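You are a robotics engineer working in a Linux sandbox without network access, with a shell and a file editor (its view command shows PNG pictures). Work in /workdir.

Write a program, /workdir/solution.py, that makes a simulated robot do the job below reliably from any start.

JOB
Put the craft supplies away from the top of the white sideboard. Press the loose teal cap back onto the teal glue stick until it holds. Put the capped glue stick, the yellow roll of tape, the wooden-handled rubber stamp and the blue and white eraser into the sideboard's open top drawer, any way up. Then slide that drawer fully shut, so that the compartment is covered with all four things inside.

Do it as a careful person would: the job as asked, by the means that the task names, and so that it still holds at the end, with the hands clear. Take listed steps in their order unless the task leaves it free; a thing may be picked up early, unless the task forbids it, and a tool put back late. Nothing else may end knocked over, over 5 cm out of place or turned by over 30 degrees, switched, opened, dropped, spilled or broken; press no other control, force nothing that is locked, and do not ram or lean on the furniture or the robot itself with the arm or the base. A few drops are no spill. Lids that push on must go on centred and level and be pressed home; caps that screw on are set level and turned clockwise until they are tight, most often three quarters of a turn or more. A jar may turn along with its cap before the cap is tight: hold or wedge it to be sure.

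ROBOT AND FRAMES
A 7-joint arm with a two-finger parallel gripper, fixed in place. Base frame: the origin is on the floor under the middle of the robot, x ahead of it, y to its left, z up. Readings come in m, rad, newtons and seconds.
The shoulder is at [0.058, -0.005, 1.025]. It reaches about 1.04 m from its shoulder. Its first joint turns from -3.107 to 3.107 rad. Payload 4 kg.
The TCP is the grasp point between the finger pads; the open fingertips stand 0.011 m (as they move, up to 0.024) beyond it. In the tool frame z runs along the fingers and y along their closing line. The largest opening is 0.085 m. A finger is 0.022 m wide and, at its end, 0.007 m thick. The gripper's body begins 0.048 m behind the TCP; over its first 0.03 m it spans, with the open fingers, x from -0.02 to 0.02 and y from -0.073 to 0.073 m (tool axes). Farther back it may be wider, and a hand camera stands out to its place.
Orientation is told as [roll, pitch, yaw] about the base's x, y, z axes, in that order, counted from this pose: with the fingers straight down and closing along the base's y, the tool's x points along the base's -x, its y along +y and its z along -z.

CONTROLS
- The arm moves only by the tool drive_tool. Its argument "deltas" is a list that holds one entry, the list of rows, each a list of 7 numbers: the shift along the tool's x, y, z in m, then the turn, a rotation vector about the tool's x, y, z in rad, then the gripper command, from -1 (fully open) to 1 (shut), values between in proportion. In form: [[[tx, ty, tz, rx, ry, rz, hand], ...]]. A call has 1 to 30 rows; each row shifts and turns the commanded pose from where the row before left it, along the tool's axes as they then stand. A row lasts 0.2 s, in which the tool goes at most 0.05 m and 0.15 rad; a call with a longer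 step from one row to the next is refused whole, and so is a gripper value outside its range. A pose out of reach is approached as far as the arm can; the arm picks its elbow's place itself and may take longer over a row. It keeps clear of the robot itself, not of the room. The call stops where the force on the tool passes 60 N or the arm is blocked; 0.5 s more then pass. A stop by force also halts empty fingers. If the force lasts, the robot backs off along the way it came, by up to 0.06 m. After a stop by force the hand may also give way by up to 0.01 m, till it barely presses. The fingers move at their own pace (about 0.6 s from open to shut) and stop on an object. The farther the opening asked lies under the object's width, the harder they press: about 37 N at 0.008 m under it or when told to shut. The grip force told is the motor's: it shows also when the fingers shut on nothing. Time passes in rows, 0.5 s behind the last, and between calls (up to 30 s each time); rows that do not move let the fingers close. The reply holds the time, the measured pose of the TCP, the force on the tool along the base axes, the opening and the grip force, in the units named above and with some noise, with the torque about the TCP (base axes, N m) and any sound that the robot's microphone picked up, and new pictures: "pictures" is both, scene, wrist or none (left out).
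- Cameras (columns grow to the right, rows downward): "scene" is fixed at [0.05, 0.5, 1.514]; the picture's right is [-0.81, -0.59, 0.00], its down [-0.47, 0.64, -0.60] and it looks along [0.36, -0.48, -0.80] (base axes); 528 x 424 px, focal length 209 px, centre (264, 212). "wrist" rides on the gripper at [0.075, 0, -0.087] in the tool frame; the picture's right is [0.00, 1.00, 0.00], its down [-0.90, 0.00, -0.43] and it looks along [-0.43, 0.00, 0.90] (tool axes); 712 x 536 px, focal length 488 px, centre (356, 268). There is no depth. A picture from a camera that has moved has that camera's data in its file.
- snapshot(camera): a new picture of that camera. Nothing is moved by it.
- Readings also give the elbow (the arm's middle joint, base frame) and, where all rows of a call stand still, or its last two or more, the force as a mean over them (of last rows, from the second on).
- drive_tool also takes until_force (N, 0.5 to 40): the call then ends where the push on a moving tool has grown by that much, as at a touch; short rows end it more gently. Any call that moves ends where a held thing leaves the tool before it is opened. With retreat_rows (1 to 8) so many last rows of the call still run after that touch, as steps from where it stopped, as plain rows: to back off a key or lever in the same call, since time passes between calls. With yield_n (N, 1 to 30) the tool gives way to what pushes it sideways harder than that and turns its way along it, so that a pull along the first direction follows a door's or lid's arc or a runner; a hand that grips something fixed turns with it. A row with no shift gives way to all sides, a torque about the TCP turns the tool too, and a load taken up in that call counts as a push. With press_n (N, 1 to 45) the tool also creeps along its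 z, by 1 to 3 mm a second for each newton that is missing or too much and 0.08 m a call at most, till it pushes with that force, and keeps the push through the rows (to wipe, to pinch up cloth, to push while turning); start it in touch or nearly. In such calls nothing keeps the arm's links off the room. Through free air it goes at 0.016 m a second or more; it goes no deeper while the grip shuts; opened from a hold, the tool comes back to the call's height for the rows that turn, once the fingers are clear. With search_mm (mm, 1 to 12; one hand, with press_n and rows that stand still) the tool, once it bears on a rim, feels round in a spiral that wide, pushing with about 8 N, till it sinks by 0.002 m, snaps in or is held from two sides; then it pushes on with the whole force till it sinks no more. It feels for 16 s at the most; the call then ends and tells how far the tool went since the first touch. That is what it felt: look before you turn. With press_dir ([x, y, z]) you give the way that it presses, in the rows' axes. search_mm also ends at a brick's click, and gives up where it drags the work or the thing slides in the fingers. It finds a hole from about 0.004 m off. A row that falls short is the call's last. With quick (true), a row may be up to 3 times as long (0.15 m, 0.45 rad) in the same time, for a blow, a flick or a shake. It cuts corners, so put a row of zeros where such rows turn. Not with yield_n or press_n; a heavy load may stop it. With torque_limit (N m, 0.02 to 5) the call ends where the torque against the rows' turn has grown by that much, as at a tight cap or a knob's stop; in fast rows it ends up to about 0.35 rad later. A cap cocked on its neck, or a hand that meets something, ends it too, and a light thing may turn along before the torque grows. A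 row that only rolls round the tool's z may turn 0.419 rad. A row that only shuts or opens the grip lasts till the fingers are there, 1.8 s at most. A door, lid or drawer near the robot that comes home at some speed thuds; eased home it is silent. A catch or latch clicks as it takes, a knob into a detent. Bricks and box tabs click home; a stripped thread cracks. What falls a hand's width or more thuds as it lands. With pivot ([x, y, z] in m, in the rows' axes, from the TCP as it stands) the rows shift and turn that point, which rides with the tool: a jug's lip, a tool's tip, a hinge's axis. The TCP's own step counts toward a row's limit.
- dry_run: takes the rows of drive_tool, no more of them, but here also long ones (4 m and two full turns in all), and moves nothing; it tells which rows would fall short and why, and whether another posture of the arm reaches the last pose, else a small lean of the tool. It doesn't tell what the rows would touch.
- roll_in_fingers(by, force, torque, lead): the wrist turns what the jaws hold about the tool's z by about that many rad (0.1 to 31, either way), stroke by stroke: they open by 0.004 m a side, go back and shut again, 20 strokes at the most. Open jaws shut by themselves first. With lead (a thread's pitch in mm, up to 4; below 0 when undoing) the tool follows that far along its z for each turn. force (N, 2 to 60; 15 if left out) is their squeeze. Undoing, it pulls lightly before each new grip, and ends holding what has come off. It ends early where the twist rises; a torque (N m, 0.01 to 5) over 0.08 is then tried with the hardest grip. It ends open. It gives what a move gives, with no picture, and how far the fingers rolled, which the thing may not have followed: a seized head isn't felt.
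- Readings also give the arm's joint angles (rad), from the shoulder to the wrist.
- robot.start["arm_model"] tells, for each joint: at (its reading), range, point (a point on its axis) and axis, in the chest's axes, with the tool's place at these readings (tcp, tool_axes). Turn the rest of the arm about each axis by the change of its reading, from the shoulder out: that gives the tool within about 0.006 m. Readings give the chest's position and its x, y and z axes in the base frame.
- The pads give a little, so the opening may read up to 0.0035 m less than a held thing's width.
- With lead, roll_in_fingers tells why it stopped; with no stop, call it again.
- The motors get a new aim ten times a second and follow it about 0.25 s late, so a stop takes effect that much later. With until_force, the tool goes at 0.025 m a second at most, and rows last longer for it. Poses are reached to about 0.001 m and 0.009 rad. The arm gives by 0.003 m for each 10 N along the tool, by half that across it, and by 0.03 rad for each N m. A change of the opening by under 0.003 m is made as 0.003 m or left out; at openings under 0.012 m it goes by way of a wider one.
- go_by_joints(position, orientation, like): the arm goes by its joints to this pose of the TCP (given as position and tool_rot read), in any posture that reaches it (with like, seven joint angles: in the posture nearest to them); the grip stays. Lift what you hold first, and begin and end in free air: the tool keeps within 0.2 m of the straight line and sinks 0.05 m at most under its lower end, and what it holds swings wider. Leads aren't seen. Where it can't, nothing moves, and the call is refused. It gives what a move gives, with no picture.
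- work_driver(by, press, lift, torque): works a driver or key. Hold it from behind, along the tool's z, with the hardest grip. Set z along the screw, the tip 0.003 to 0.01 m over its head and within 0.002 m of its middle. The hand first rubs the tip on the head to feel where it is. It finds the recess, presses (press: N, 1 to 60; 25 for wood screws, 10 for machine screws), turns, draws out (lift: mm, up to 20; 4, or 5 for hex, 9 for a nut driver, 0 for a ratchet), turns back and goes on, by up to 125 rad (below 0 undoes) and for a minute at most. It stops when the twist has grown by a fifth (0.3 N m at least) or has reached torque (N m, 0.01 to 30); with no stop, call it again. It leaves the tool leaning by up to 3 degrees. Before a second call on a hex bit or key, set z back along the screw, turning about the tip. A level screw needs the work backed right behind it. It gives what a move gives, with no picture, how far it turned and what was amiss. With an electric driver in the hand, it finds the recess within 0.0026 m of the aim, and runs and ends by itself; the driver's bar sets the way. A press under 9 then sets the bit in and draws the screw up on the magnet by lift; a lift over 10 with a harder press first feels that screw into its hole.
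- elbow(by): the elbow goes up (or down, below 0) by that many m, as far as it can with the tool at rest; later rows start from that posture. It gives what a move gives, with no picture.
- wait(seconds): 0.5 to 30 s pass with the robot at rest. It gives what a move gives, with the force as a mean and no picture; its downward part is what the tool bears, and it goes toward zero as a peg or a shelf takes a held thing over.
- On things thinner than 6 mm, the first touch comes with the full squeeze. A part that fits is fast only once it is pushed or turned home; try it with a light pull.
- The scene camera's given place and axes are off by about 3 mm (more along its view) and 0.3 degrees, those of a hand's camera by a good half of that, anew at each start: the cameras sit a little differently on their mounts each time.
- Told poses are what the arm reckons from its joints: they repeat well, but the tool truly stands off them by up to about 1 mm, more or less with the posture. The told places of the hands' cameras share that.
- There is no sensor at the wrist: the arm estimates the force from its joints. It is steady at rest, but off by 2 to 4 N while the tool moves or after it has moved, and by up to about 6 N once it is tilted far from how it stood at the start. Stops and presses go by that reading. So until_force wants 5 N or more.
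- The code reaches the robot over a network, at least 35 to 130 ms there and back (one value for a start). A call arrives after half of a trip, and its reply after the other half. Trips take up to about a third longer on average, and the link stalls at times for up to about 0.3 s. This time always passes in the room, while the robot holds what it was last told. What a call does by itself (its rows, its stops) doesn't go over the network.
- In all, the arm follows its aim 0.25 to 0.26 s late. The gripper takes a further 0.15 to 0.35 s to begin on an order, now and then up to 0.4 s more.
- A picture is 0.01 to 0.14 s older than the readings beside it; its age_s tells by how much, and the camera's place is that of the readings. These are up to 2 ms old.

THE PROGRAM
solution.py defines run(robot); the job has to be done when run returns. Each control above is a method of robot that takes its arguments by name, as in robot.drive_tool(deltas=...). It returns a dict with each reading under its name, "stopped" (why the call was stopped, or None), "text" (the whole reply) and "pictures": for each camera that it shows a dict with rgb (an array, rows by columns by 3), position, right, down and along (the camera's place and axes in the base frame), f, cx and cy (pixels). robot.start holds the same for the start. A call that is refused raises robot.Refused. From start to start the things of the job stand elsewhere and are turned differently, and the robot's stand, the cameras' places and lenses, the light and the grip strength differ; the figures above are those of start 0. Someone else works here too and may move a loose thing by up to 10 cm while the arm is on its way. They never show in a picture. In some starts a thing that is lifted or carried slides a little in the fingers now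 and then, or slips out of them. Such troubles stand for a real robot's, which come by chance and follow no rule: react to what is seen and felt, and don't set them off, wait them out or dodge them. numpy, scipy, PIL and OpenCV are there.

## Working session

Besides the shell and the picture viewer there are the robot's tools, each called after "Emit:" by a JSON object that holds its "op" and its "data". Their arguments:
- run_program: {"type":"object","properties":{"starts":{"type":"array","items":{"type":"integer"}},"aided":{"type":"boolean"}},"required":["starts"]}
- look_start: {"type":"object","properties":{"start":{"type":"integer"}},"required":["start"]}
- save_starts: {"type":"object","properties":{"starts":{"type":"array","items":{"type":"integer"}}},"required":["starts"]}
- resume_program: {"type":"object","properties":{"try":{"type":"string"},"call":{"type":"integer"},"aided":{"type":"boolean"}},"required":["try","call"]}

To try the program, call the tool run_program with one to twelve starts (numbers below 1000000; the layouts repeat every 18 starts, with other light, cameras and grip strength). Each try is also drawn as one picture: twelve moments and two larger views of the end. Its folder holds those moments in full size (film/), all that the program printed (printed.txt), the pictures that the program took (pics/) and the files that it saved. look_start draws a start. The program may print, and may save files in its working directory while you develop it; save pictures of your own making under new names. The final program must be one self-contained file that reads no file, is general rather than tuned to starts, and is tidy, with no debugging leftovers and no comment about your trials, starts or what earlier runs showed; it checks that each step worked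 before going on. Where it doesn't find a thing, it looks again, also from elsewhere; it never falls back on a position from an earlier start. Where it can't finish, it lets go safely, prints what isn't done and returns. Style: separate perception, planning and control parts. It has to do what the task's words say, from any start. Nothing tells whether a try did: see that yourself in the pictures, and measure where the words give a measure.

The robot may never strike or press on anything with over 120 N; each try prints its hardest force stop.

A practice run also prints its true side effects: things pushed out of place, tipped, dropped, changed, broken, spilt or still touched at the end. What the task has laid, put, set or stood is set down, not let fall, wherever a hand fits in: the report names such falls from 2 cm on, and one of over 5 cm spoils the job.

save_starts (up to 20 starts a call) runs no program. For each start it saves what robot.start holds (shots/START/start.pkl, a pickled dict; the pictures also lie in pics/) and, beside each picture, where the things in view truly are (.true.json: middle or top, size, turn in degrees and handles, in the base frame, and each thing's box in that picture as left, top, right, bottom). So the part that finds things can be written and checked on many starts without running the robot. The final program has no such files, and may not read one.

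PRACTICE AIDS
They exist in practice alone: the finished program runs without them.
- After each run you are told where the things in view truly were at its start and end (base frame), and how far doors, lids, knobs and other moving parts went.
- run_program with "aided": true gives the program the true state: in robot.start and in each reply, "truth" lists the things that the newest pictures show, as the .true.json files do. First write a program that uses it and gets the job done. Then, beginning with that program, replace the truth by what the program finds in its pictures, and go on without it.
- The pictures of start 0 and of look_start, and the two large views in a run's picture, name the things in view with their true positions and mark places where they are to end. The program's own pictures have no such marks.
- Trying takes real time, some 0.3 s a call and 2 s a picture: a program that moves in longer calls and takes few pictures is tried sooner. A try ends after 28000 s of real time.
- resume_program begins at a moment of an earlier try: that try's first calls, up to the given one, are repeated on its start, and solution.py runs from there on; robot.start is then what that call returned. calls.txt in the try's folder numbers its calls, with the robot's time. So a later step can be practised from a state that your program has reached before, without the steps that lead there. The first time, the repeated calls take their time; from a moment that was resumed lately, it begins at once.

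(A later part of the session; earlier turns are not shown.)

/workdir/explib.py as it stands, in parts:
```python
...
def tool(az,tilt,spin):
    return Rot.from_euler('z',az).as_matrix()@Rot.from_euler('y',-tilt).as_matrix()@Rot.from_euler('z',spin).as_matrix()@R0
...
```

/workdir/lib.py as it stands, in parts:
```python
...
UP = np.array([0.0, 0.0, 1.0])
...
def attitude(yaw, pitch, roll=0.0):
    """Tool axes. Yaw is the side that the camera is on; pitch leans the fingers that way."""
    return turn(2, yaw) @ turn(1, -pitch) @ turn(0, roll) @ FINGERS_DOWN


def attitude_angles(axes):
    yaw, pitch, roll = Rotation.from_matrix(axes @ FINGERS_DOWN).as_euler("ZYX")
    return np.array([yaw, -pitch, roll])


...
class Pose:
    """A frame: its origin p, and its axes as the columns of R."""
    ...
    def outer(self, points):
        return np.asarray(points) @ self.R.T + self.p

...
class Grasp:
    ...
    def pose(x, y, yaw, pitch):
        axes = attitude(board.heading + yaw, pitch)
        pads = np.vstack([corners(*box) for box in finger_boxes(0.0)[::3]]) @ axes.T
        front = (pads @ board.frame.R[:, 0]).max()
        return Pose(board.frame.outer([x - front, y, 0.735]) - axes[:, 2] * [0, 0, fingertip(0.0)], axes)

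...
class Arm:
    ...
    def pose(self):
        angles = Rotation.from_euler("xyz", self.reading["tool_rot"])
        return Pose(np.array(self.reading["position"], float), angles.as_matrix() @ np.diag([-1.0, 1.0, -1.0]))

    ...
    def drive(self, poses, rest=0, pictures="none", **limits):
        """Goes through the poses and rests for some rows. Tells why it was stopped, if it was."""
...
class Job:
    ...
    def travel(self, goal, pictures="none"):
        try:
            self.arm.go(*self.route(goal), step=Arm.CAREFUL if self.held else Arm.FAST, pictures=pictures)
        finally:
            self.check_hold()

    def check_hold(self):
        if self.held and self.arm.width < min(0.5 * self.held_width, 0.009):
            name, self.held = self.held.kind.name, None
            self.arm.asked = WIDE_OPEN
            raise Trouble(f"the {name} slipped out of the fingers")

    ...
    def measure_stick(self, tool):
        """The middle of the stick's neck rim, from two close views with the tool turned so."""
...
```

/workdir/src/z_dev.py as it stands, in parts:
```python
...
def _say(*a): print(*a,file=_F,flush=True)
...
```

```bash
cd /workdir && cat src/c_view.py src/e_find.py src/z_dev.py build.py dev.py pics.py ev.sh x_peck.py
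```

```text
# ======================================================================================
# Perception
# ======================================================================================

# Colours as log(red/green), log(blue/green) against white: direction, tolerance on it,
# and the strength at which a pixel counts half.
COLOURS = {"teal": (2.92, 0.3, 0.18), "blue": (2.2, 0.25, 0.38),
           "yellow": (-1.35, 0.17, 0.38), "wood": (-0.93, 0.18, 0.27)}


def sample(image, pixels):
    """Bilinear values of an image at (column, row) positions."""
    pixels = np.clip(pixels, 0, np.array(image.shape[1::-1]) - 1.001)
    column, row = pixels.astype(int).T
    right, down = (pixels % 1).T.reshape(2, -1, *[1] * (image.ndim - 2))
    upper = image[row, column] * (1 - right) + image[row, column + 1] * right
    lower = image[row + 1, column] * (1 - right) + image[row + 1, column + 1] * right
    return upper * (1 - down) + lower * down


def fill_hull(image, pixels, value):
    hull = cv2.convexHull(np.round(np.clip(pixels, -4000, 4000) * 16).astype(np.int32))
    cv2.fillConvexPoly(image, hull, value, cv2.LINE_8, 4)


class View:
    """A picture with its camera. `covers` are convex bodies that stand in its way."""

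    def __init__(self, picture, covers=()):
        self.rgb = np.asarray(picture["rgb"], np.float32)
        self.camera = Pose(np.array(picture["position"], float),
                           np.array([picture[axis] for axis in ("right", "down", "along")], float).T)
        self.focal = float(picture["f"])
        self.centre = np.array([picture["cx"], picture["cy"]]) - 0.5
        self.size = np.array(self.rgb.shape[1::-1])
        self.clear = np.ones(self.rgb.shape[:2], np.uint8)
        for body in covers:
            fill_hull(self.clear, self.project(body), 0)
        self.clear = cv2.erode(self.clear, np.ones((9, 9), np.uint8))
        smooth = cv2.GaussianBlur(self.rgb, (0, 0), 0.8)
        logs = np.log(smooth + 6)
        chroma = logs[..., ::2] - logs[..., 1:2]
        light = smooth.mean(2)
        few, few_light = chroma[::4, ::4].reshape(-1, 2), light[::4, ::4].ravel()
        strength = np.linalg.norm(few, axis=1)
        white = strength <= max(0.3, np.percentile(strength, 10))
        white &= few_light >= np.percentile(few_light[white], 70)
        self.chroma = chroma - np.median(few[white], axis=0)
        self.light = light / np.median(few_light[white])
        self.blank = np.zeros_like(self.clear)
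        self._maps = {}

    def without(self, things, margin=0.002):
        """The same view with these things blanked to plain white."""
        if not things:
            return self
        other = copy.copy(self)
        other.blank, other._maps = self.blank.copy(), {}
        for thing in things:
            for points, _ in thing.kind.parts:
                grown = thing.pose.outer(points)[:, None] + margin * np.vstack([np.eye(3), -np.eye(3)])
                fill_hull(other.blank, self.project(grown.reshape(-1, 3)), 1)
        other.chroma = self.chroma * (1 - other.blank[..., None])
        return other

    def project(self, points):
        local = self.camera.inner(points)
        return self.centre + self.focal * local[..., :2] / np.maximum(local[..., 2:], 0.005)

    def rays(self, pixels):
        flat = (np.atleast_2d(pixels) - self.centre) / self.focal
        return np.c_[flat, np.ones(len(flat))] @ self.camera.R.T

    def at_level(self, pixels, level):
        rays = self.rays(pixels)
        return self.camera.p + rays * (level - self.camera.p[2]) / np.minimum(rays[:, 2:], -1e-3)

    def scale(self, point):
        """Pixels to the metre at a point."""
        return self.focal / max(self.camera.inner(point)[2], 0.02)

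    def shows(self, points):
        pixels = self.project(np.atleast_2d(points))
        within = ((pixels >= 2) & (pixels < self.size - 3)).all(1)
        column, row = np.where(within[:, None], pixels, 0).astype(int).T
        return within & (self.clear[row, column] > 0)

    def colour(self, name):
        """How surely each pixel has that colour, from 0 to 1."""
        if name not in self._maps:
            direction, tolerance, half = COLOURS[name]
            off = np.abs(wrap(np.arctan2(self.chroma[..., 1], self.chroma[..., 0]) - direction))
            share = (ramp(np.linalg.norm(self.chroma, axis=2), 0.6 * half, 1.4 * half)
                     * ramp(off, 1.4 * tolerance, 0.8 * tolerance)).astype(np.float32)
            lettering = cv2.getStructuringElement(cv2.MORPH_ELLIPSE, (7, 7))
            self._maps[name] = cv2.morphologyEx(share, cv2.MORPH_CLOSE, lettering) * self.clear
        return self._maps[name]

    def busy(self):
        """1 where the picture has colour or sharp detail, 0 where it shows a plain white surface."""
        logs = np.log(cv2.GaussianBlur(self.light, (0, 0), 1.0) + 0.15)
        detail = np.abs(cv2.GaussianBlur(logs, (0, 0), 0.7) - cv2.GaussianBlur(logs, (0, 0), 3.0)) > 0.035
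        coloured = np.linalg.norm(cv2.blur(self.chroma, (5, 5)), axis=2) > 0.24
        busy = ((detail | coloured) & (self.blank == 0)).astype(np.uint8)
        return cv2.dilate(cv2.morphologyEx(busy, cv2.MORPH_CLOSE, np.ones((15, 15), np.uint8)), np.ones((7, 7), np.uint8))

    def slopes(self, edge, pose, blur):
        """Slope of the log colours across an edge, for its left side, and which points are seen."""
        if blur not in self._maps:
            logs = np.log(cv2.GaussianBlur(self.rgb, (0, 0), blur) + 12)
            self._maps[blur] = np.stack(np.gradient(logs, axis=(1, 0)), axis=-1) * np.float32(blur)
        points = pose.outer(edge[0])
        pixels = self.project(points)
        along = self.project(points + 1e-4 * edge[1] @ pose.R.T) - pixels
        across = along[:, ::-1] * [1, -1] / (np.linalg.norm(along, axis=1, keepdims=True) + 1e-12)
        return np.einsum("nck,nk->nc", sample(self._maps[blur], pixels), across), self.shows(points)

    def sharpness(self, edge, pose, blur, half=0.02):
        """How plainly each point of an edge shows, from 0 to 1, and which points are seen."""
        slopes, seen = self.slopes(edge, pose, blur)
        strength = np.sqrt((slopes ** 2).mean(1))
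        return strength / (strength + half) * seen, seen


LIKE_ENOUGH = 0.48
WHITE_ENDS = {ERASER: 1, OPEN_STICK: 3}     # the part that tells a thing's two ends apart


def match(view, kind, pose):
    """Overlap of a thing's drawn colour with the colour seen around it: (overlap, share in view)."""
    spot = pose.outer(kind.spot)
    scale = view.scale(spot)
    shrink = max(1, int(scale / 1200))
    half = int((kind.span / 2 * 1.25 + 0.008) * scale / shrink)
    origin = np.round(view.project(spot)).astype(int) - half * shrink
    first = np.maximum(-(origin // shrink), 0)
    last = np.minimum((view.size - 1 - origin) // shrink + 1, 2 * half)
    if (last <= first).any():
        return 0.0, 0.0
    drawn = np.zeros((2 * half, 2 * half), np.uint8)
    bodies = [(pose.outer(points), coloured) for points, coloured in kind.parts]
    bodies.sort(key=lambda body: -np.linalg.norm(body[0].mean(0) - view.camera.p))
    for points, coloured in bodies:
        fill_hull(drawn, (view.project(points) - origin) / shrink, int(coloured))
    rim = 2 * max(2, round(0.006 * scale / shrink)) + 1
    around = cv2.dilate(drawn, np.ones((rim, rim), np.uint8))
    inside = np.s_[first[1]:last[1], first[0]:last[0]]
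    low, high = origin + first * shrink, origin + (last - 1) * shrink + 1
    window = np.s_[low[1]:high[1]:shrink, low[0]:high[0]:shrink]
    colour, visible = view.colour(kind.colour)[window], drawn[inside] & view.clear[window]
    both, area = float((colour * visible).sum()), int(visible.sum())
    either = area + float((colour * around[inside]).sum()) - both
    return both / (either + 1), area / (int(drawn.sum()) + 1)


def likeness(views, kind, pose):
    """From 0 to 1: how well the views that could show the thing do show it."""
    overlaps, weights = np.array([match(view, kind, pose) for view in views]).T
    if kind is OPEN_STICK:
        sight = np.array([view.camera.p - pose.outer(kind.spot) for view in views])
        slant = np.linalg.norm(np.cross(sight, pose.R[:, 2]), axis=1) / np.linalg.norm(sight, axis=1)
        weights = weights * ramp(slant, 0.15, 0.35)     # the label pales at a grazing angle
    return float(overlaps @ weights / max(weights.sum(), 0.8))


def colour_spots(views, kind, level):
    """Places at a level over which a view has a patch of the thing's colour and about its size."""
    spots = []
    for view in views:
        scale = view.scale(view.at_level(view.centre, level)[0]) / 3
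        small = cv2.resize(view.colour(kind.colour), None, fx=1 / 3, fy=1 / 3, interpolation=cv2.INTER_AREA)
        width = max(0.25 * kind.span * scale, 1.0)
        patch = cv2.GaussianBlur(small, (0, 0), width) - 0.8 * cv2.GaussianBlur(small, (0, 0), 2 * width)
        reach = 2 * int(width) + 1
        rows, columns = np.nonzero((patch >= cv2.dilate(patch, np.ones((reach, reach)))) & (patch > 0.04))
        spots += [(view, np.array([column, row]) * 3 + 1.0) for row, column in zip(rows, columns)]
    return spots


def find(views, kind, level, where, others=()):
    """The best match of a kind of thing that rests at a level, or None. `where` tells which
    points count; what the other things hide or explain is left out."""
    views = [view.without([other for other in others if other.kind.colour == kind.colour]) for view in views]

    def thing(stance, place):
        pose = kind.resting(stance, *place, level)
        prior = bool(where(pose.outer(kind.spot))) * (0.92 if stance else 1.0)
        return Thing(kind, pose, prior * likeness(views, kind, pose))

    def improved(best, stance, place, step):
        moves = np.diag([step, step, 1.5 * step / max(kind.span / 2, 0.02)])[:3 if kind.stances[stance][1] else 2]
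        for _ in range(4):
            before = best
            for move in moves:
                for other_place in (place + move, place - move):
                    other = thing(stance, other_place)
                    if other.likeness > best.likeness:
                        best, place = other, other_place
                        break
            if best is before:
                break
        return best, stance, place

    spots, trials = colour_spots(views, kind, level), []
    for stance in range(len(kind.stances)):
        height = kind.resting(stance, 0, 0, 0, level).outer(kind.spot)[2]
        places, fresh = [], []
        for view, pixel in spots:
            point = view.at_level(pixel, height)[0]
            if where(point) and all(np.linalg.norm(point - other) > 0.008 for other in places):
                places.append(point)
                yaws = np.arange(0, kind.stances[stance][1] or 0.1, np.pi / 6)
                turned = [(thing(stance, (*point[:2], yaw)), stance, np.array([*point[:2], yaw])) for yaw in yaws]
                fresh += sorted(turned, key=lambda trial: -trial[0].likeness)[:2]
        trials += sorted(fresh, key=lambda trial: -trial[0].likeness)[:5]
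    for step, keep in ((0.005, 8), (0.0025, 4), (0.0012, 2), (0.0005, 2)):
        trials.sort(key=lambda trial: -trial[0].likeness)
        trials = [improved(*trial, step) for trial in trials[:keep]]
    if not trials:
        return None
    best, stance, place = max(trials, key=lambda trial: trial[0].likeness)
    if best.likeness < LIKE_ENOUGH:
        return None
    if kind in WHITE_ENDS and kind.stances[stance][1]:
        both_ways = [best, thing(stance, place + [0, 0, np.pi])]
        return max(both_ways, key=lambda way: white_end_score(views, way))
    return best


def white_end_score(views, thing):
    """How plainly the outline of a thing's white end shows."""
    points = thing.pose.outer(thing.kind.parts[WHITE_ENDS[thing.kind]][0])
    total = 0.0
    for view in views:
        hull = cv2.convexHull(view.project(points).astype(np.float32), returnPoints=False)[:, 0]
        sides = [(a, b) for a, b in zip(points[hull], points[np.roll(hull, 1)]) if np.linalg.norm(a - b) > 0.004]
        if sides:
            edge = joined(*(line(a, b, int(np.linalg.norm(a - b) / 0.002)) for a, b in sides))
            total += mean_sharpness([view], edge, Pose(np.zeros(3), np.eye(3)), 1.5)
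    return total


def find_cap_and_stick(views, level, where):
    """Both are teal, so each is sought apart from the other, in the order that explains more."""
    def pair(first, second):
        one = find(views, first, level, where)
        return [thing for thing in (one, one and find(views, second, level, where, [one])) if thing]

    return max(pair(CAP, OPEN_STICK), pair(OPEN_STICK, CAP), key=lambda things: sum(t.likeness for t in things))


class Clutter:
    """Whatever else stands on a plain surface: the cells that no view sees the surface through.
    Pictures from above tell little of heights, so all counts as low, but as tall behind `back`."""
    CELL, LOW_CELLS = 0.01, 4

    def __init__(self, views, board, low, high, things, back=np.inf):
        self.frame, self.low, self.high = board.frame, np.array(low), np.array(high)
        shape = np.round((self.high - self.low) / self.CELL).astype(int)
        grid = np.indices((*shape[:2], self.LOW_CELLS)).reshape(3, -1).T
        cells = self.frame.outer(self.low + (grid + 0.5) * self.CELL)
        free, seen = np.zeros((2, len(cells)), bool)
        for view in views:
            pixels = view.project(cells)
            behind = self.frame.inner(view.at_level(pixels, low[2]))
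            useful = view.shows(cells) & ((behind > self.low) & (behind < self.high))[:, :2].all(1)
            if low[2] < board.TOP:
                useful &= ~board.over_top(view.at_level(pixels, board.TOP), -0.01)
            free |= useful & (sample(view.without(things, 0.008).busy(), pixels) < 0.5)
            seen |= useful
        for thing in things:
            free |= thing.distance(cells) < 0.012
        filled = np.zeros(shape, bool)
        filled[..., :self.LOW_CELLS] = np.logical_and.accumulate((seen & ~free).reshape(*shape[:2], -1), axis=2)
        tall = self.low[0] + np.arange(shape[0]) * self.CELL > back
        filled[tall] = filled[tall][..., :1]
        self.gap = (distance_transform_edt(~filled) - 0.7) * self.CELL if filled.any() else np.ones(shape)

    def distance(self, points):
        local = self.frame.inner(points)
        within = np.clip(local, self.low + self.CELL / 2, self.high - self.CELL / 2)
        gap = map_coordinates(self.gap, ((within - self.low) / self.CELL - 0.5).T, order=1, mode="nearest")
        return gap + np.linalg.norm(local - within, axis=1)


# ---- development logging ----
import pickle as _pickle, sys as _sys, time as _time, traceback as _tb
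np.set_printoptions(suppress=True,linewidth=200,precision=4)
_NAMES=('glue stick cap','glue stick','washi tape roll','rubber stamp','eraser'); _LOG=[]; _F=open('trace.txt','w'); _STATE={'n':0}
def _say(*a): print(*a,file=_F,flush=True)
def _short(x):
    if isinstance(x,Thing): return f"<{x.kind.name} {np.round(x.middle,4).tolist()} up{x.pose.R[2,2]:.2f} L{x.likeness:.2f}>"
    if isinstance(x,Kind): return x.name
    if isinstance(x,Pose): return f"<{np.round(x.p,4).tolist()} {np.round(attitude_angles(x.R),2).tolist()}>"
    if isinstance(x,Sideboard): return f"<board {np.round(x.numbers,3).tolist()}>"
    if isinstance(x,Grasp): return f"<grasp {_short(x.pose)} {x.width} {x.opening:.3f}>"
    if isinstance(x,(tuple,list)): return '['+' '.join(_short(y) for y in x[:2])+(' ..' if len(x)>2 else '')+']'
    if isinstance(x,np.ndarray): return str(np.round(x,4).tolist()) if x.size<7 else 'arr'
    if isinstance(x,(float,np.floating)): return f"{x:.4g}"
    if isinstance(x,(str,int,bool,np.bool_)) or x is None: return str(x)
    return '_'
def _traced(f,name,args=True):
    def g(*a,**k):
        if args: _say(f">{name}",' '.join(_short(x) for x in a))
        try: r=f(*a,**k)
        except Exception as e: _say(f"!{name} {type(e).__name__} {e}"); raise
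        if r is not None or not args: _say(f"={name}",_short(r))
        return r
    return g
for _n in ('find','fit_sideboard','fit_rims','plan_grasps','plan_set_downs','fit_held_cap','cap_is_inverted'):
    if _n in globals(): globals()[_n]=_traced(globals()[_n],_n,False)
for _n,_f in list(vars(Job).items()):
    if callable(_f) and not _n.startswith('_') and _n not in ('stowed','viewpoint','route','check_hold','look_from','persist','travel','in_hand'): setattr(Job,_n,_traced(_f,_n))
Arm.can_do=_traced(Arm.can_do,'can_do',False)
class _Robot:
    def __init__(s,r): s._r=r; s.start=r.start; s.Refused=r.Refused; _LOG.append(('start',r.start))
    def __getattr__(s,n):
        def f(**k):
            r=getattr(s._r,n)(**k); _STATE['n']+=1
            if n=='dry_run':
                if r.get('would fall short'): _say('  dry',r['text'][:200].replace('\n',' '))
            elif 'position' in r:
                _say(f"  #{_STATE['n']} {n if n!='drive_tool' else len(k['deltas'][0])} t{r['time']} p{r['position']} w{r['grip_width']} F{r.get('mean force',r['wrist_force'])} q{np.round(r['joint angles'],1).tolist()}",*[f"{a}={b}" for a,b in k.items() if a not in('deltas','pictures')],('STOP:'+r['stopped'].split(':',1)[-1][:70]) if r['stopped'] else '',('HEARD:'+str(r['heard'])) if r.get('heard') else '',f"g{r['grasp_force']}",f"PIC{len(_LOG)}" if r.get('pictures') else '')
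                extra=[l for l in r['text'].split('\n') if not l.startswith(('time','position','tool_rot','wrist_force','mean force','torque','grip_w','grasp_f','joint','elbow','chest','heard','picture','scene','wrist'))]
                if extra and not (r['stopped'] and extra==[r['stopped']]): _say('  TEXT',' | '.join(extra)[:260])
            for t in r.get('truth',[]):
                if t['name'] in _NAMES and r.get('pictures'):
                    old=_STATE.get(t['name']); _STATE[t['name']]=t
                    if old and np.linalg.norm(np.subtract(old['centre'],t['centre']))>.003 and np.linalg.norm(np.subtract(t['centre'],r['position']))>.05: _say('  TRUTH',t['name'],old['centre'],'->',t['centre'],'tilt',t['tilt'])
            if r.get('pictures'): _LOG.append((_STATE['n'],r))
            return r
        return f
_run=run
def run(robot):
    try: _run(_Robot(robot))
    except Exception: _say(_tb.format_exc()); print(_tb.format_exc()[-400:])
    finally: _pickle.dump(_LOG,open('log.pkl','wb'))
import sys,glob
src=''.join(open(f).read() for f in sorted(glob.glob('/workdir/src/[a-y]_*.py')))
open('/workdir/lib.py','w').write(src)
if len(sys.argv)>1:
    if sys.argv[1]=='dev': src+=open('/workdir/src/z_dev.py').read()
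    for f in sys.argv[2:]: src+=open(f).read()
    open('/workdir/solution.py','w').write(src)
import pickle,sys,glob,time,os
sys.path.insert(0,'/workdir')
from lib import *
import lib
from truthlib import board_truth
from logsheet import tile
np.set_printoptions(suppress=True,linewidth=200,precision=4)
def pose_of(r): return Pose(np.array(r['position']),Rotation.from_euler('xyz',r['tool_rot']).as_matrix()@np.diag([-1.,1,-1]))
def view_of(r,cam='wrist'):
    t=pose_of(r); return View(r['pictures'][cam],[t.outer(corners(*b)) for b in finger_boxes(r['grip_width'])])
def true_board(s):
    x,y,a=board_truth(s); return Sideboard(Pose(np.array([x,y,0]),turn(2,a)),0.28)
NAMES={'glue stick cap':CAP,'glue stick':OPEN_STICK,'washi tape roll':TAPE,'rubber stamp':STAMP,'eraser':ERASER}
def true_things(L):
    T={}
    for _,r in L:
        for t in r.get('truth',[]):
            if t['name'] in NAMES: T[NAMES[t['name']]]=Thing(NAMES[t['name']],Pose(np.array([*t['centre'][:2],t['foot_top_z'][0]]),turn(2,np.radians(t['yaw']))))
    return T
def log(s): return pickle.load(open(sorted(glob.glob(f'/workdir/runs/00[89]_start{s}/log.pkl'))[-1],'rb'))
def draw(v,things=(),edges=(),gain=None,box=None,k=1):
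    im=v.rgb*(gain or 225/np.percentile(v.rgb,98)); x0,y0,x1,y1=box or (0,0,*v.size)
    im=np.clip(im,0,255).astype(np.uint8); im=np.pad(im,((400,400),(400,400),(0,0)))[y0+400:y1+400,x0+400:x1+400]
    im=cv2.resize(im,None,fx=k,fy=k,interpolation=cv2.INTER_CUBIC)
    f=lambda P:np.round(np.clip((v.project(P)-[x0,y0]+.5)*k-.5,-9000,9000)*16).astype(np.int32)
    for t in things:
        for P,c in t.kind.parts: cv2.polylines(im,[cv2.convexHull(f(t.pose.outer(P)))],True,(255,0,0) if c else (255,0,255),1,cv2.LINE_AA,4)
    for P in edges:
        for q in f(P): cv2.circle(im,tuple(map(int,q)),12,(255,0,0),-1,cv2.LINE_AA,4)
    return im
from dev import *
L=pickle.load(open(f'runs/{sys.argv[1]}/log.pkl','rb')); idx=[int(a) for a in sys.argv[2:]] or range(len(L))
n=len(idx); cols=min(n,2 if n<=4 else 3 if n<=6 else 4 if n<=12 else 6)
tile([draw(view_of(L[i][1])) for i in idx],'v/a.png',cols,min(1,1700/712/cols),[f'{i} #{L[i][0]}' for i in idx])
#!/bin/bash
# key events of the runs with a given number
for d in runs/$1_start*; do echo "== $d $(grep -c '  #' $d/trace.txt) calls"; grep -E "^!|TRUTH.*\], *tilt|HEARD|STOP|  dry|^miss|=seat|Error|^note" $d/trace.txt | grep -v "until_force=6 STOP: the force on the tool changed" | grep -vE "TRUTH.*-> \[[^]]*, 0\.(5|6)[0-9]*\] tilt [0-3]$" | sed -E 's/, /,/g; s/ F\[[^]]*\] q\[[^]]*\]//; s/the force on the tool changed by as much as was asked[^A-Z]*/force /' | awk '/^miss/{printf "(%s %s %s) ",$3,$4,$5; next}{print}' | uniq | cut -c1-220; done

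def _seat(self,tool,foot,rim):
    arm=self.arm; ey=tool[:,1]; ex=np.cross(UP,ey); out=[]
    rel=lambda: np.round(np.array([ex,ey,UP])@(arm.pose.outer(foot)-rim)*1e3,2)
    self.travel(Pose(rim+0.03*UP-tool@foot,tool))
    for i in range(8):
        arm.drive([arm.aim.shifted(-0.002*UP)],1); _say('down',rel())
    for i in range(3):
        arm.drive([],3); _say('rest',rel())
    for y in np.array([0,.4,-.4,.8,-.8])*1e-3:
        self.travel(Pose(rim+0.02*UP-tool@foot,tool))
        for x in np.array([-1.6,-1.2,-.8,-.4,0,.4,.8])*1e-3:
            off=x*ex+y*ey
            arm.drive([Pose(rim+off+h*UP-tool@foot,tool) for h in (.007,.007)],0)
            arm.drive([Pose(rim+off+h*UP-tool@foot,tool) for h in (.004,.0012)],1); a=rel()
            arm.drive([Pose(rim+off+h*UP-tool@foot,tool) for h in (-.001,-.0035)],1); b=rel()
            _say('peck',round(x*1e3,1),round(y*1e3,1),*a,*b,arm.force)
            arm.drive([Pose(rim+off+h*UP-tool@foot,tool) for h in (0,.004,.007)],0)
        arm.drive([arm.aim.shifted(0.012*UP)],0)
        new=self.measure_stick(tool); _say('moved',np.round(np.array([ex,ey,UP])@(new-rim)*1e3,2)); rim=new
    raise SystemError
Job.seat_cap=_seat
```

```bash
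cd /workdir && cat src/d_board.py; ls runs; ls runs/012_start2; ls runs/012_start2/pics | head -50; cat shots/0/pics/*scene.true.json | head -80
```

```text
def climb(score, start, steps, rounds=200):
    """Local maximum of a score, as (score, place)."""
    start = np.asarray(start, float)
    found = minimize(lambda x: -score(start + x * steps), np.zeros(len(start)), method="Nelder-Mead",
                     options={"initial_simplex": np.vstack([np.zeros(len(start)), np.eye(len(start))]),
                              "xatol": 0.03, "fatol": 1.0, "maxfev": rounds})
    return -found.fun, start + found.x * steps


def rays_hit_box(origins, rays, low, high):
    near, far = (np.float32(low) - origins) / rays, (np.float32(high) - origins) / rays
    return np.maximum(np.minimum(near, far).max(1), 0) < np.maximum(near, far).min(1)


def outline_score(views, spacing):
    """Scores a sideboard by how its outline parts white furniture from the wooden floor."""
    origins, rays, shares = [], [], []
    for view in views:
        step = round(spacing * view.size[0] / 528)
        wood = ramp(view.chroma[..., 0] - view.chroma[..., 1], 0.15, 0.35)
        white = (1 - wood) * ramp(view.light, 0.2, 0.37)
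        share = cv2.blur(np.dstack([wood, white]) * view.clear[..., None], (step, step))
        pixels = np.mgrid[step // 2:view.size[0]:step, step // 2:view.size[1]:step].reshape(2, -1).T
        pixels = pixels[view.rays(pixels)[:, 2] < -0.05]
        origins.append(np.tile(view.camera.p, (len(pixels), 1)))
        rays.append(view.rays(pixels))
        shares.append(share[pixels[:, 1], pixels[:, 0]])
    origins, rays = np.vstack(origins).astype(np.float32), np.vstack(rays).astype(np.float32)
    wood, white = np.vstack(shares).T

    def score(numbers):
        board = Sideboard.at(*numbers)
        axes = board.frame.R.astype(np.float32)
        eye, ray = (origins - board.frame.p.astype(np.float32)) @ axes, rays @ axes + np.float32(1e-9)
        body = rays_hit_box(eye, ray, (board.FACE, -board.HALF_LENGTH, 0),
                            (board.DEPTH, board.HALF_LENGTH, board.TOP))
        drawer = rays_hit_box(eye, ray, (board.panel, -0.235, board.PANEL_FOOT), (0.1, 0.235, 0.77))
        on_floor = eye - ray * (eye[:, 2:] / ray[:, 2:])
        on_top = eye - ray * ((eye[:, 2:] - board.TOP) / ray[:, 2:])
        top = body & (on_top[:, 0] > 0.06) & (np.abs(on_top[:, 1]) < board.HALF_LENGTH)
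        floor = (on_floor[:, 0] < board.DEPTH) & (on_floor[:, 0] > -1.3) & (np.abs(on_floor[:, 1]) < 0.9)
        return float(np.where(body | drawer, 0.5 * white - np.where(top, 0.3, 1.5) * wood,
                              floor * (wood - 0.8 * white)).mean())
    return score


def guess_sideboard(views):
    """Rough places of the sideboard, the likeliest first."""
    grid = list(itertools.product(np.radians(np.arange(-120, 121, 10)), (-0.5, -0.6, -0.7, -0.8),
                                  np.arange(-0.6, 0.61, 0.1), [0.25]))
    grid.sort(key=outline_score(views, 18), reverse=True)
    score = outline_score(views, 9)
    found = [climb(score, start, np.array([0.08, 0.05, 0.06, 0.05]), 150) for start in grid[:5]]
    return [Sideboard.at(*numbers) for _, numbers in sorted(found, key=lambda pair: -pair[0])]


def mean_sharpness(views, edge, pose, blur):
    sharp, seen = np.hstack([view.sharpness(edge, pose, blur) for view in views])
    return float(sharp.sum() / (seen.sum() + 0.1 * len(edge[0])))


def front_edge_score(views, board, blur):
    return mean_sharpness(views, line((0, -0.6, board.TOP), (0, 0.6, board.TOP), 80), board.frame, blur)


def panel_score(views, board, blur):
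    edges = [line((x, -board.HALF_PANEL, board.PANEL_TOP), (x, board.HALF_PANEL, board.PANEL_TOP), 30)
             for x in (board.panel, board.panel + board.PANEL_THICKNESS)]
    return mean_sharpness(views, joined(*edges), board.frame, blur)


def knob_score(views, board):
    """How well the two black door knobs beside the drawer show where they should."""
    disc = np.vstack([ring(0.003, 0, 4), ring(0.008, 0, 8)])
    total = 0.0
    for knob in board.frame.outer(board.DOOR_KNOBS):
        contrasts = [0.0]
        for view in views:
            if view.shows(knob)[0]:
                inner, outer = (sample(view.light, view.project(knob + points @ view.camera.R.T))
                                for points in (disc, ring(0.026, 0, 12)))
                contrasts.append(1 - inner.mean() / (np.percentile(outer, 40) + 0.02))
        total += max(contrasts) / 2
    return total


def fit_sideboard(views, guess):
    """Settles a guess on the top's front edge, the door knobs and the drawer's front panel.
    Gives the sideboard and how plainly the weakest of the three showed."""
    def changed(board, heading=0.0, x=0.0, y=0.0, opening=0.0):
        frame = board.frame @ Pose(np.array([x, y, 0.0]), turn(2, heading))
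        return Sideboard(frame, float(np.clip(board.opening + opening, 0.0, 0.36)))

    def whole(board, blur):
        return (2 * front_edge_score(views, board, blur) + panel_score(views, board, blur)
                + knob_score(views, board))

    fronts = [changed(guess, heading, x) for heading in np.arange(-0.1, 0.101, 0.008)
              for x in np.arange(-0.07, 0.071, 0.004)]
    fronts.sort(key=lambda board: -front_edge_score(views, board, 2.0))
    choices = []
    for board in fronts[:8]:
        board = max((changed(board, y=y) for y in np.arange(-0.1, 0.101, 0.005)),
                    key=lambda other: knob_score(views, other))
        choices.append(max((changed(board, opening=more) for more in np.arange(-0.1, 0.101, 0.003)),
                           key=lambda other: panel_score(views, other, 2.0)))
    board = max(choices, key=lambda other: whole(other, 2.0))
    _, change = climb(lambda x: whole(changed(board, *x), 1.5), np.zeros(4), np.array([0.005, 0.002, 0.004, 0.002]))
    board = changed(board, *change)
    return board, min(front_edge_score(views, board, 1.5), panel_score(views, board, 1.5), knob_score(views, board))
002_start1
003_start2
004_start2
005_start2
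006_start2
007_start2
008_start0
008_start1
008_start3
008_start4
008_start5
008_start6
008_start7
008_start8
008_start9
009_start0
010_start0
011_start0
012_start1
012_start2
012_start3
012_start4
012_start5
012_start6
013_start1
013_start2
calls.txt
film
film.png
log.pkl
pics
printed.txt
solution.py
trace.txt
000_scene.json
000_scene.png
000_wrist.json
000_wrist.png
003_wrist.json
003_wrist.png
004_wrist.json
004_wrist.png
006_wrist.json
006_wrist.png
007_wrist.json
007_wrist.png
010_wrist.json
010_wrist.png
016_wrist.json
016_wrist.png
017_wrist.json
017_wrist.png
019_wrist.json
019_wrist.png
029_wrist.json
029_wrist.png
030_wrist.json
030_wrist.png
040_wrist.json
040_wrist.png
041_wrist.json
041_wrist.png
051_wrist.json
051_wrist.png
053_wrist.json
053_wrist.png
063_wrist.json
063_wrist.png
064_wrist.json
064_wrist.png
074_wrist.json
074_wrist.png
075_wrist.json
075_wrist.png
085_wrist.json
085_wrist.png
086_wrist.json
086_wrist.png
101_wrist.json
101_wrist.png
{"time_s": 0.0, "things": [{"name": "glue stick", "centre": [0.823, 0.212, 0.842], "size": [0.025, 0.025, 0.084], "yaw": 88.0, "tilt": 0, "foot_top_z": [0.8, 0.883], "box": [159, 172, 171, 188]}, {"name": "washi tape roll", "centre": [0.767, 0.284, 0.807], "size": [0.042, 0.04, 0.015], "yaw": -105.0, "tilt": 0, "foot_top_z": [0.8, 0.815], "box": [157, 195, 168, 205]}, {"name": "top sideboard drawer inside", "top": [0.58, 0.27, 0.576], "size": [0.404, 0.359], "yaw": -90.0}, {"name": "rubber stamp", "centre": [0.798, 0.094, 0.839], "size": [0.062, 0.032, 0.078], "yaw": 67.0, "tilt": 0, "foot_top_z": [0.8, 0.878], "handles": [[0.798, 0.094, 0.861]], "box": [183, 161, 198, 178]}, {"name": "eraser", "centre": [0.921, -0.029, 0.806], "size": [0.062, 0.022, 0.012], "yaw": 137.0, "tilt": 0, "foot_top_z": [0.8, 0.812],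 "box": [190, 147, 195, 156]}, {"name": "top sideboard drawer", "centre": [0.518, 0.27, 0.628], "handles": [[0.346, 0.27, 0.66]], "moves": "slides", "axis": [-1.0, 0.0, 0.0], "now": 0.28, "shut_open": [0.0, 0.348], "box": [144, 191, 270, 316]}, {"name": "sponge", "centre": [0.728, -0.11, 0.816], "corners": [[0.75, -0.061, 0.803], [0.691, -0.071, 0.803], [0.706, -0.159, 0.817], [0.765, -0.149, 0.803]], "top_z": 0.832, "box": [219, 147, 238, 164]}]}
```

```bash
cd /workdir && for s in 1 2; do echo start $s; grep -E "^(down|rest|moved)" runs/013_start$s/trace.txt | tr '\n' ' '; echo; grep -E "^peck" runs/013_start$s/trace.txt | head -14; done; grep -l search_mm runs/*/solution.py; cat runs/013_start2/calls.txt | head -30 | cut -c1-150
```

```text
start 1
down [ 0.34 -0.93 28.09] down [ 0.34 -0.93 26.09] down [ 0.52 -1.01 23.89] down [ 0.56 -0.91 21.89] down [ 0.43 -0.96 19.79] down [ 0.74 -0.99 18.19] down [ 0.25 -0.87 16.39] down [ 0.12 -1.14 14.29] rest [ 0.21 -1.18 14.59] rest [ 0.21 -1.18 14.49] rest [ 0.21 -1.18 14.49] moved [-0.39 -0.06 -0.39] moved [-6.38  3.01  0.85] moved [-5.5   1.49  0.32] moved [-8.    1.61 -0.99] moved [-6.84  0.69  1.59] 
peck -1.6 0.0 -0.9 -1.07 2.5 -1.84 -0.79 -3.81 [-2.8  0.5 -1.7]
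peck -1.2 0.0 -0.61 -1.42 2.2 -1.25 -0.94 -3.71 [-3.   0.6 -1. ]
peck -0.8 0.0 -0.54 -1.02 2.2 -1.19 -0.85 -3.31 [-1.3  0.  -0.9]
peck -0.4 0.0 0.01 -1.26 2.0 -0.64 -1.1 -3.41 [-1.4 -0.3 -0.5]
peck 0.0 0.0 0.32 -1.29 1.7 0.07 -0.98 -3.31 [-1.4 -0.2 -0.4]
peck 0.4 0.0 -0.02 -0.95 1.79 0.25 -1.06 -3.11 [-1.2  0.1  0.4]
peck 0.8 0.0 0.38 -0.8 1.39 0.83 -0.99 -3.41 [-1.  -0.8 -0.8]
peck -1.6 0.4 -0.99 -0.36 2.69 -1.44 -0.45 -3.62 [-1.7  0.2 -0.8]
peck -1.2 0.4 -1.16 -0.5 2.59 -1.42 -0.63 -3.92 [-2.9  1.1  1.5]
peck -0.8 0.4 -0.95 -0.72 1.59 -1.14 -0.63 -3.01 [-2.3  0.9  1.8]
peck -0.4 0.4 -0.37 -0.87 1.29 -0.33 -0.55 -3.61 [-2.6  0.   0.2]
peck 0.0 0.4 -0.21 -1.27 1.49 -0.13 -1.08 -3.21 [-2.8  0.  -0.6]
peck 0.4 0.4 0.06 -0.41 1.79 0.46 -0.25 -3.21 [-1.7 -0.4 -0.4]
peck 0.8 0.4 0.84 -0.86 0.99 0.97 -0.81 -3.41 [-1.5 -0.4 -0.5]
start 2
down [-0.69 -1.33 27.78] down [-0.37 -1.31 25.78] down [-0.54 -1.16 23.88] down [-0.7  -1.01 21.68] down [-0.57 -1.06 19.48] down [-0.18 -1.23 17.68] down [-0.35 -1.07 15.38] down [-0.31 -1.16 13.38] rest [-0.18 -1.22 13.78] rest [-0.18 -1.22 13.68] rest [-0.18 -1.22 13.78] moved [-3.16 -0.86  0.15] moved [ 0.41 -0.32 -0.61] moved [ 0.39 -0.2   0.39] moved [-1.83  0.4   0.45] moved [ 0.09  0.05 -0.94] 
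peck -1.6 0.0 -0.77 -1.07 5.36 0.56 -1.48 5.2 [ 1.2 -0.7 10.7]
peck -1.2 0.0 -0.48 -1.68 5.55 0.42 -1.74 5.3 [ 0.8 -2.4  9. ]
peck -0.8 0.0 -0.54 -1.81 5.65 1.19 -2.08 5.5 [ 0.2 -1.7  9.5]
peck -0.4 0.0 -0.02 -1.5 5.65 0.99 -1.8 5.2 [ 1.5 -2.6  8.7]
peck 0.0 0.0 0.19 -1.74 5.65 1.11 -1.62 5.29 [ 0.7 -0.2  7.5]
peck 0.4 0.0 0.46 -1.63 5.35 1.63 -1.3 5.29 [-0.2 -0.8  7.6]
peck 0.8 0.0 1.36 -1.17 5.35 0.28 -1.49 -2.17 [-0.3 -1.4  1.9]
peck -1.6 0.4 -1.63 -0.79 5.21 0.42 -1.13 4.85 [ 0.  -0.7  7.9]
peck -1.2 0.4 -1.76 -0.6 5.29 0.24 -0.67 4.85 [-1.3  0.   7.5]
peck -0.8 0.4 -1.19 -0.7 5.19 0.42 -1.14 5.25 [-1.2 -1.1  8.6]
peck -0.4 0.4 -1.08 -0.98 5.09 0.85 -0.98 5.06 [-1.4 -2.4  7.2]
peck 0.0 0.4 -0.58 -0.88 4.89 0.79 -1.4 4.93 [-0.4  0.5  6. ]
peck 0.4 0.4 -0.49 -1.39 5.29 0.64 -1.57 4.93 [-0.2 -1.6  8. ]
peck 0.8 0.4 -0.24 -1.21 5.1 0.98 -1.3 5.03 [ 1.  -1.7  6.7]
runs/006_start2/solution.py
1 6.9 s drive_tool
2 8.1 s drive_tool
3 13.9 s drive_tool
4 16.6 s drive_tool
5 19.2 s drive_tool
6 23.5 s dry_run
7 27.1 s drive_tool
8 29.1 s drive_tool
9 30.9 s drive_tool
10 32.6 s drive_tool
11 34.8 s drive_tool
12 38.3 s drive_tool
13 40.7 s drive_tool
14 43.1 s drive_tool
15 44.1 s drive_tool
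16 45.1 s drive_tool
17 46.0 s drive_tool
18 47.0 s drive_tool
19 48.0 s drive_tool
20 48.9 s drive_tool
21 49.9 s drive_tool
22 50.9 s drive_tool
23 52.0 s drive_tool
24 53.3 s drive_tool
25 54.4 s drive_tool
26 56.0 s drive_tool
27 57.0 s drive_tool
28 58.1 s drive_tool
29 59.3 s drive_tool
30 60.5 s drive_tool
```

```bash
cd /workdir && grep -n "PIC\|^miss\|seat_cap" runs/012_start2/trace.txt | sed -n 1,32p | cut -c1-200; python pics.py 012_start2 6 7 8 9
```

```text
4:  #2 3 t7.9 p[0.4864, 0.2661, 1.1329] w0.0851 F[-0.47, -0.49, -2.38] q[0.2, 0.1, -0.5, 1.6, 0.4, 1.0, -0.6]   g0.1 PIC1
10:  #3 10 t12.7 p[0.638, 0.3918, 1.0943] w0.0851 F[1.49, 0.98, -2.16] q[0.5, 0.5, -0.4, 1.3, 0.8, 0.8, -0.9]   g0.1 PIC2
11:  #4 10 t15.3 p[0.6337, 0.178, 1.0941] w0.0851 F[0.51, -1.42, -1.03] q[0.1, 0.3, -0.4, 1.7, 0.6, 0.5, -0.7]   g0.1 PIC3
12:  #5 10 t17.9 p[0.632, -0.0314, 1.0937] w0.0851 F[1.07, 0.58, -1.64] q[-0.5, 0.2, -0.5, 1.8, 0.2, 0.4, -0.1]   g0.1 PIC4
29:  #7 15 t24.3 p[0.7154, 0.1429, 0.9359] w0.0851 F[-2.49, -0.06, -0.63] q[-0.2, 0.9, -0.8, 1.0, 0.4, 1.1, 0.7]   g0.1 PIC5
41:  #11 5 t31.8 p[0.725, 0.1518, 0.8291] w0.0253 F[-0.04, -0.72, 0.51] q[-0.2, 1.1, -0.7, 1.0, 0.4, 1.0, 0.9]   g22.7 PIC6
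46:  #12 14 t35.3 p[0.6732, 0.1872, 0.9264] w0.0253 F[0.53, -1.9, -1.1] q[0.0, 0.7, -0.4, 1.4, 0.4, 0.8, -0.2]   g22.7 PIC7
47:  #13 9 t37.7 p[0.6397, 0.2716, 0.9265] w0.0253 F[-0.42, -0.81, -0.65] q[0.2, 0.7, -0.4, 1.4, 0.4, 0.8, -0.3]   g22.7 PIC8
51:>seat_cap _ arr [-0.0054, -0.0018, 0.0295] [0.6833, 0.2377, 0.8755]
54:miss 0.018 -0.6 0.37 18.6
56:miss 0.012 -0.08 0.28 11.7
58:miss 0.007 -0.31 0.26 6.8
60:miss 0.002 0.03 -0.29 1.8
62:miss -0.004 -0.02 0.52 -1.18
64:=seat_cap False
68:  #21 7 t49.1 p[0.6716, 0.1834, 0.9263] w0.0253 F[0.07, 0.0, -0.54] q[0.0, 0.7, -0.4, 1.4, 0.4, 0.8, -0.2]   g22.9 PIC9
69:  #22 9 t51.5 p[0.639, 0.2676, 0.9268] w0.0253 F[0.38, -1.2, -0.99] q[0.2, 0.7, -0.4, 1.4, 0.4, 0.8, -0.3]   g22.7 PIC10
73:>seat_cap _ arr [-0.0055, -0.0018, 0.0297] [0.6834, 0.2378, 0.8753]
76:miss 0.018 -0.3 0.17 18.11
78:miss 0.012 0.08 0.03 11.71
80:miss 0.007 -0.18 0.32 6.91
82:miss 0.002 -0.31 0.26 2.51
84:miss -0.004 -0.27 0.63 -1.06
86:=seat_cap False
90:  #30 7 t63.0 p[0.6721, 0.1833, 0.9265] w0.0253 F[0.07, -1.65, 0.01] q[0.0, 0.7, -0.4, 1.4, 0.3, 0.8, -0.2]   g23.0 PIC11
91:  #31 9 t65.3 p[0.6394, 0.2672, 0.9264] w0.0253 F[1.66, -0.64, -1.44] q[0.2, 0.7, -0.4, 1.4, 0.4, 0.8, -0.3]   g22.7 PIC12
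95:>seat_cap _ arr [-0.0051, -0.0018, 0.0292] [0.6833, 0.2379, 0.876]
98:miss 0.018 0.04 -0.1 17.71
100:miss 0.012 0.15 -0.36 12.11
102:miss 0.007 0.05 -0.01 7.31
104:miss 0.002 -0.21 0.42 1.81
106:miss -0.004 -0.31 1.08 -0.96
```

View /workdir/v/a.png

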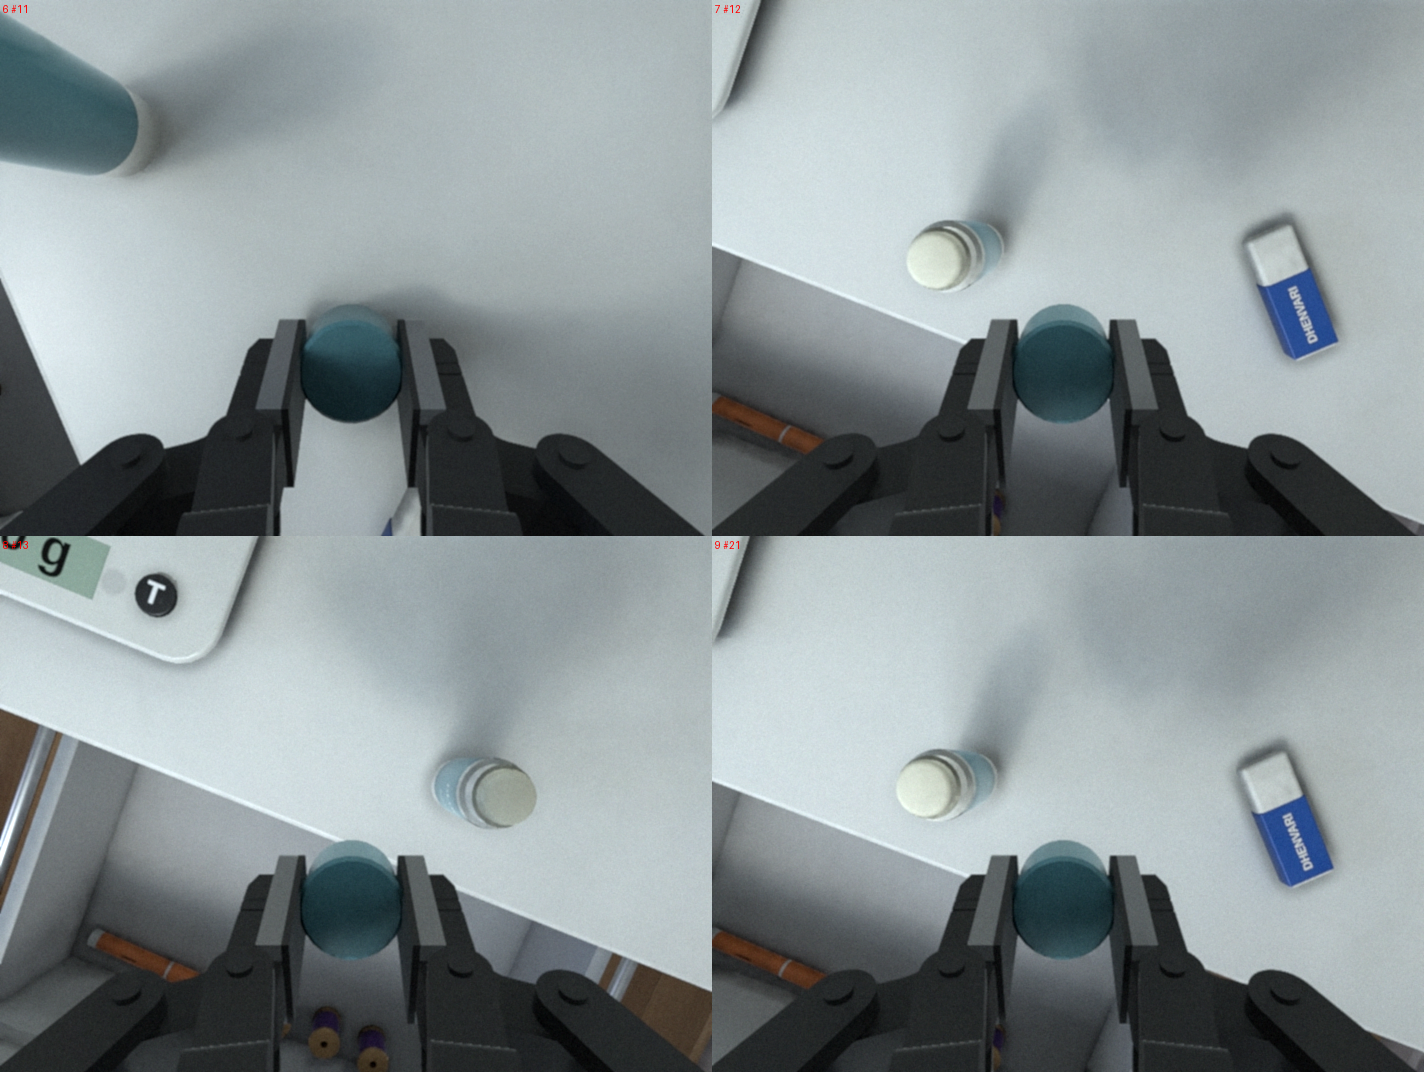

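```bash
cd /workdir && grep -n -B12 -A12 search_mm runs/006_start2/solution.py | cut -c1-220 | head -70; cat runs/006_start2/printed.txt | cut -c1-260 | tail -30; ls runs/006_start2
```

```text
1-import sys; sys.path.insert(0,'/workdir')
2-from explib import *
3-def run(robot):
4-    a=A(robot); a.hand=float(1-2*0.017/0.085)
5-    r=raw(a,[0,0,-0.02],4,0,until_force=5); print(r['text']); tr(a)
6-    R=rot_of(a.r); d=[float(x) for x in R.T@[0,0,-1]]
7:    r=raw(a,[0,0,0],5,0,press_n=25,search_mm=3,press_dir=d); print(r['text']); tr(a)
8-    r=raw(a,[0,0,0],3,0,'wrist'); tr(a)
9-    grip(a,0.045); raw(a,[0,0,0.04],2,2,'both'); tr(a)
joints allow a turn about the tool's z of: [3.316, -4.014]
chest position: [0.0, 0.0, 1.0248]
chest axes: [[1.0, 0.0, 0.0], [0.0, 1.0, 0.0], [0.0, 0.0, 1.0]]
stopped in row 4: the force on the tool changed by as much as was asked; the commanded pose now lies on the row's line, as far along as the tool got
    T {'name': 'glue stick', 'centre': [0.687, 0.238, 0.842], 'size': [0.025, 0.025, 0.084], 'yaw': -101.0, 'tilt': 1, 'foot_top_z': [0.8, 0.884]}
    T {'name': 'glue stick cap', 'centre': [0.687, 0.237, 0.888], 'size': [0.026, 0.026, 0.024], 'yaw': 1.0, 'tilt': 0, 'foot_top_z': [0.876, 0.9]}
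raw [0, 0, 0] {'stopped': None, 'time': 53.5, 'position': [0.6797, 0.2357, 0.9022], 'tool_rot': [-0.012, 0.363, -3.062], 'wrist_force': [1.1, -1.1, 6.1], 'mean force': [0.09, -0.22, 6.52], 'torque': [0.14, -0.21, 0.15], 'grip_width': 0.0255, 'grasp_force': 22.
time: 53.5
position: [0.6797, 0.2357, 0.9022]
tool_rot: [-0.012, 0.363, -3.062]
wrist_force: [1.1, -1.1, 6.1]
mean force: [0.09, -0.22, 6.52]
torque: [0.14, -0.21, 0.15]
grip_width: 0.0255
grasp_force: 22.4
joint angles: [0.194, 0.77, -0.407, 1.321, 0.559, 0.808, -0.695]
elbow: [0.347, 0.05, 1.3291]
joints allow a turn about the tool's z of: [3.316, -4.014]
the tool went since the first touch: [-0.0027, 0.0002, 0.0]
chest position: [-0.0002, -0.0001, 1.0248]
chest axes: [[1.0, 0.0, 0.0002], [0.0, 1.0, 0.0001], [-0.0002, -0.0001, 1.0]]
    T {'name': 'glue stick', 'centre': [0.685, 0.237, 0.842], 'size': [0.025, 0.025, 0.084], 'yaw': -101.0, 'tilt': 3, 'foot_top_z': [0.8, 0.885]}
    T {'name': 'glue stick cap', 'centre': [0.684, 0.237, 0.888], 'size': [0.026, 0.026, 0.024], 'yaw': 1.0, 'tilt': 1, 'foot_top_z': [0.875, 0.9]}
raw [0, 0, 0] {'stopped': None, 'time': 54.6, 'position': [0.6797, 0.2356, 0.9022], 'tool_rot': [-0.012, 0.363, -3.062], 'wrist_force': [1.2, -1.2, 5.9], 'mean force': [1.3, -1.24, 5.93], 'torque': [0.17, -0.18, 0.15], 'grip_width': 0.0255, 'grasp_force': 22.6
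    T {'name': 'glue stick', 'centre': [0.685, 0.237, 0.842], 'size': [0.025, 0.025, 0.084], 'yaw': -101.0, 'tilt': 3, 'foot_top_z': [0.8, 0.885]}
    T {'name': 'glue stick cap', 'centre': [0.684, 0.236, 0.888], 'size': [0.026, 0.026, 0.024], 'yaw': 1.0, 'tilt': 1, 'foot_top_z': [0.875, 0.9]}
raw [0, 0, 0] {'stopped': None, 'time': 56.2, 'position': [0.6797, 0.2356, 0.9017], 'tool_rot': [-0.012, 0.365, -3.062], 'wrist_force': [1.0, -0.5, -2.0], 'mean force': [0.92, -0.72, -1.65], 'torque': [-0.09, -0.06, 0.13], 'grip_width': 0.0449, 'grasp_force': 
raw [0, 0, 0.04] {'stopped': None, 'time': 57.5, 'position': [0.6787, 0.2351, 0.936], 'tool_rot': [-0.007, 0.347, -3.049], 'wrist_force': [-0.7, 0.8, -1.9], 'mean force': [-0.54, 0.74, -1.75], 'torque': [-0.27, -0.32, -0.01], 'grip_width': 0.0449, 'grasp_force
    T {'name': 'glue stick', 'centre': [0.687, 0.235, 0.842], 'size': [0.025, 0.025, 0.084], 'yaw': -101.0, 'tilt': 0, 'foot_top_z': [0.8, 0.883]}
    T {'name': 'glue stick cap', 'centre': [0.687, 0.235, 0.88], 'size': [0.026, 0.026, 0.024], 'yaw': -1.0, 'tilt': 0, 'foot_top_z': [0.868, 0.892]}
calls.txt
film
film.png
pics
printed.txt
solution.py
```

```bash
cd /workdir && cat > x_hook.py <<'EOF'

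def _seat(self,tool,foot,rim):
    arm=self.arm; ey=tool[:,1]; ex=np.cross(UP,ey); E=np.array([ex,ey,UP])
    rel=lambda: np.round(E@(arm.pose.outer(foot)-rim)*1e3,1)
    yaw,pitch,roll=attitude_angles(tool)
    def at(th,dx,z,off):
        R=attitude(yaw,pitch+th,roll); return Pose(rim+off-dx*1e-3*ex+z*1e-3*UP-R@foot,R)
    T=0.21
    for e in [(0,0),(1.3,0),(-1.3,0),(0,1.3),(0,-1.3),(1,1),(-1,-1),(1,-1),(-1,1)]:
        off=(e[0]*ex+e[1]*ey)*1e-3
        self.travel(at(T,0.3,24,off))
        arm.drive([at(T,0.3,18,off),at(T,.3,13,off)],2)
        bias=arm.pose.outer(foot)-at(T,.3,13,off).outer(foot); bias[2]=0; off=off-bias
        out=[]
        for leg in ([(T,.3,10),(T,.3,7),(T,.3,4.5)],[(T,1.8,3.3),(T,1.8,2),(T,1.8,1)],[(T,0,.8),(T,-1.3,.8)],
                    [(T*k/4,-1.3,.8-2.8*(1-k/4)) for k in (3,2,1,0)],[(0,-.6,-3),(0,0,-5)]):
            arm.drive([at(*w,off) for w in leg],1); out.append(rel())
        f=arm.force
        arm.drive([at(0,0,z,off) for z in (-2,2,6,10,16,24)],0)
        self.check_hold()
        new=self.measure_stick(tool)
        _say('hook',e,'bias',np.round(E@bias*1e3,1)[:2],*out,'IN' if out[-1][2]<-3.5 else 'OUT',np.round(f[2]),'moved',None if new is None else np.round(E@(new-rim)*1e3,1))
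        if new is None: break
        rim=new
    raise SystemError
Job.seat_cap=_seat
EOF
python build.py dev x_hook.py
```

```text
(no output)
```

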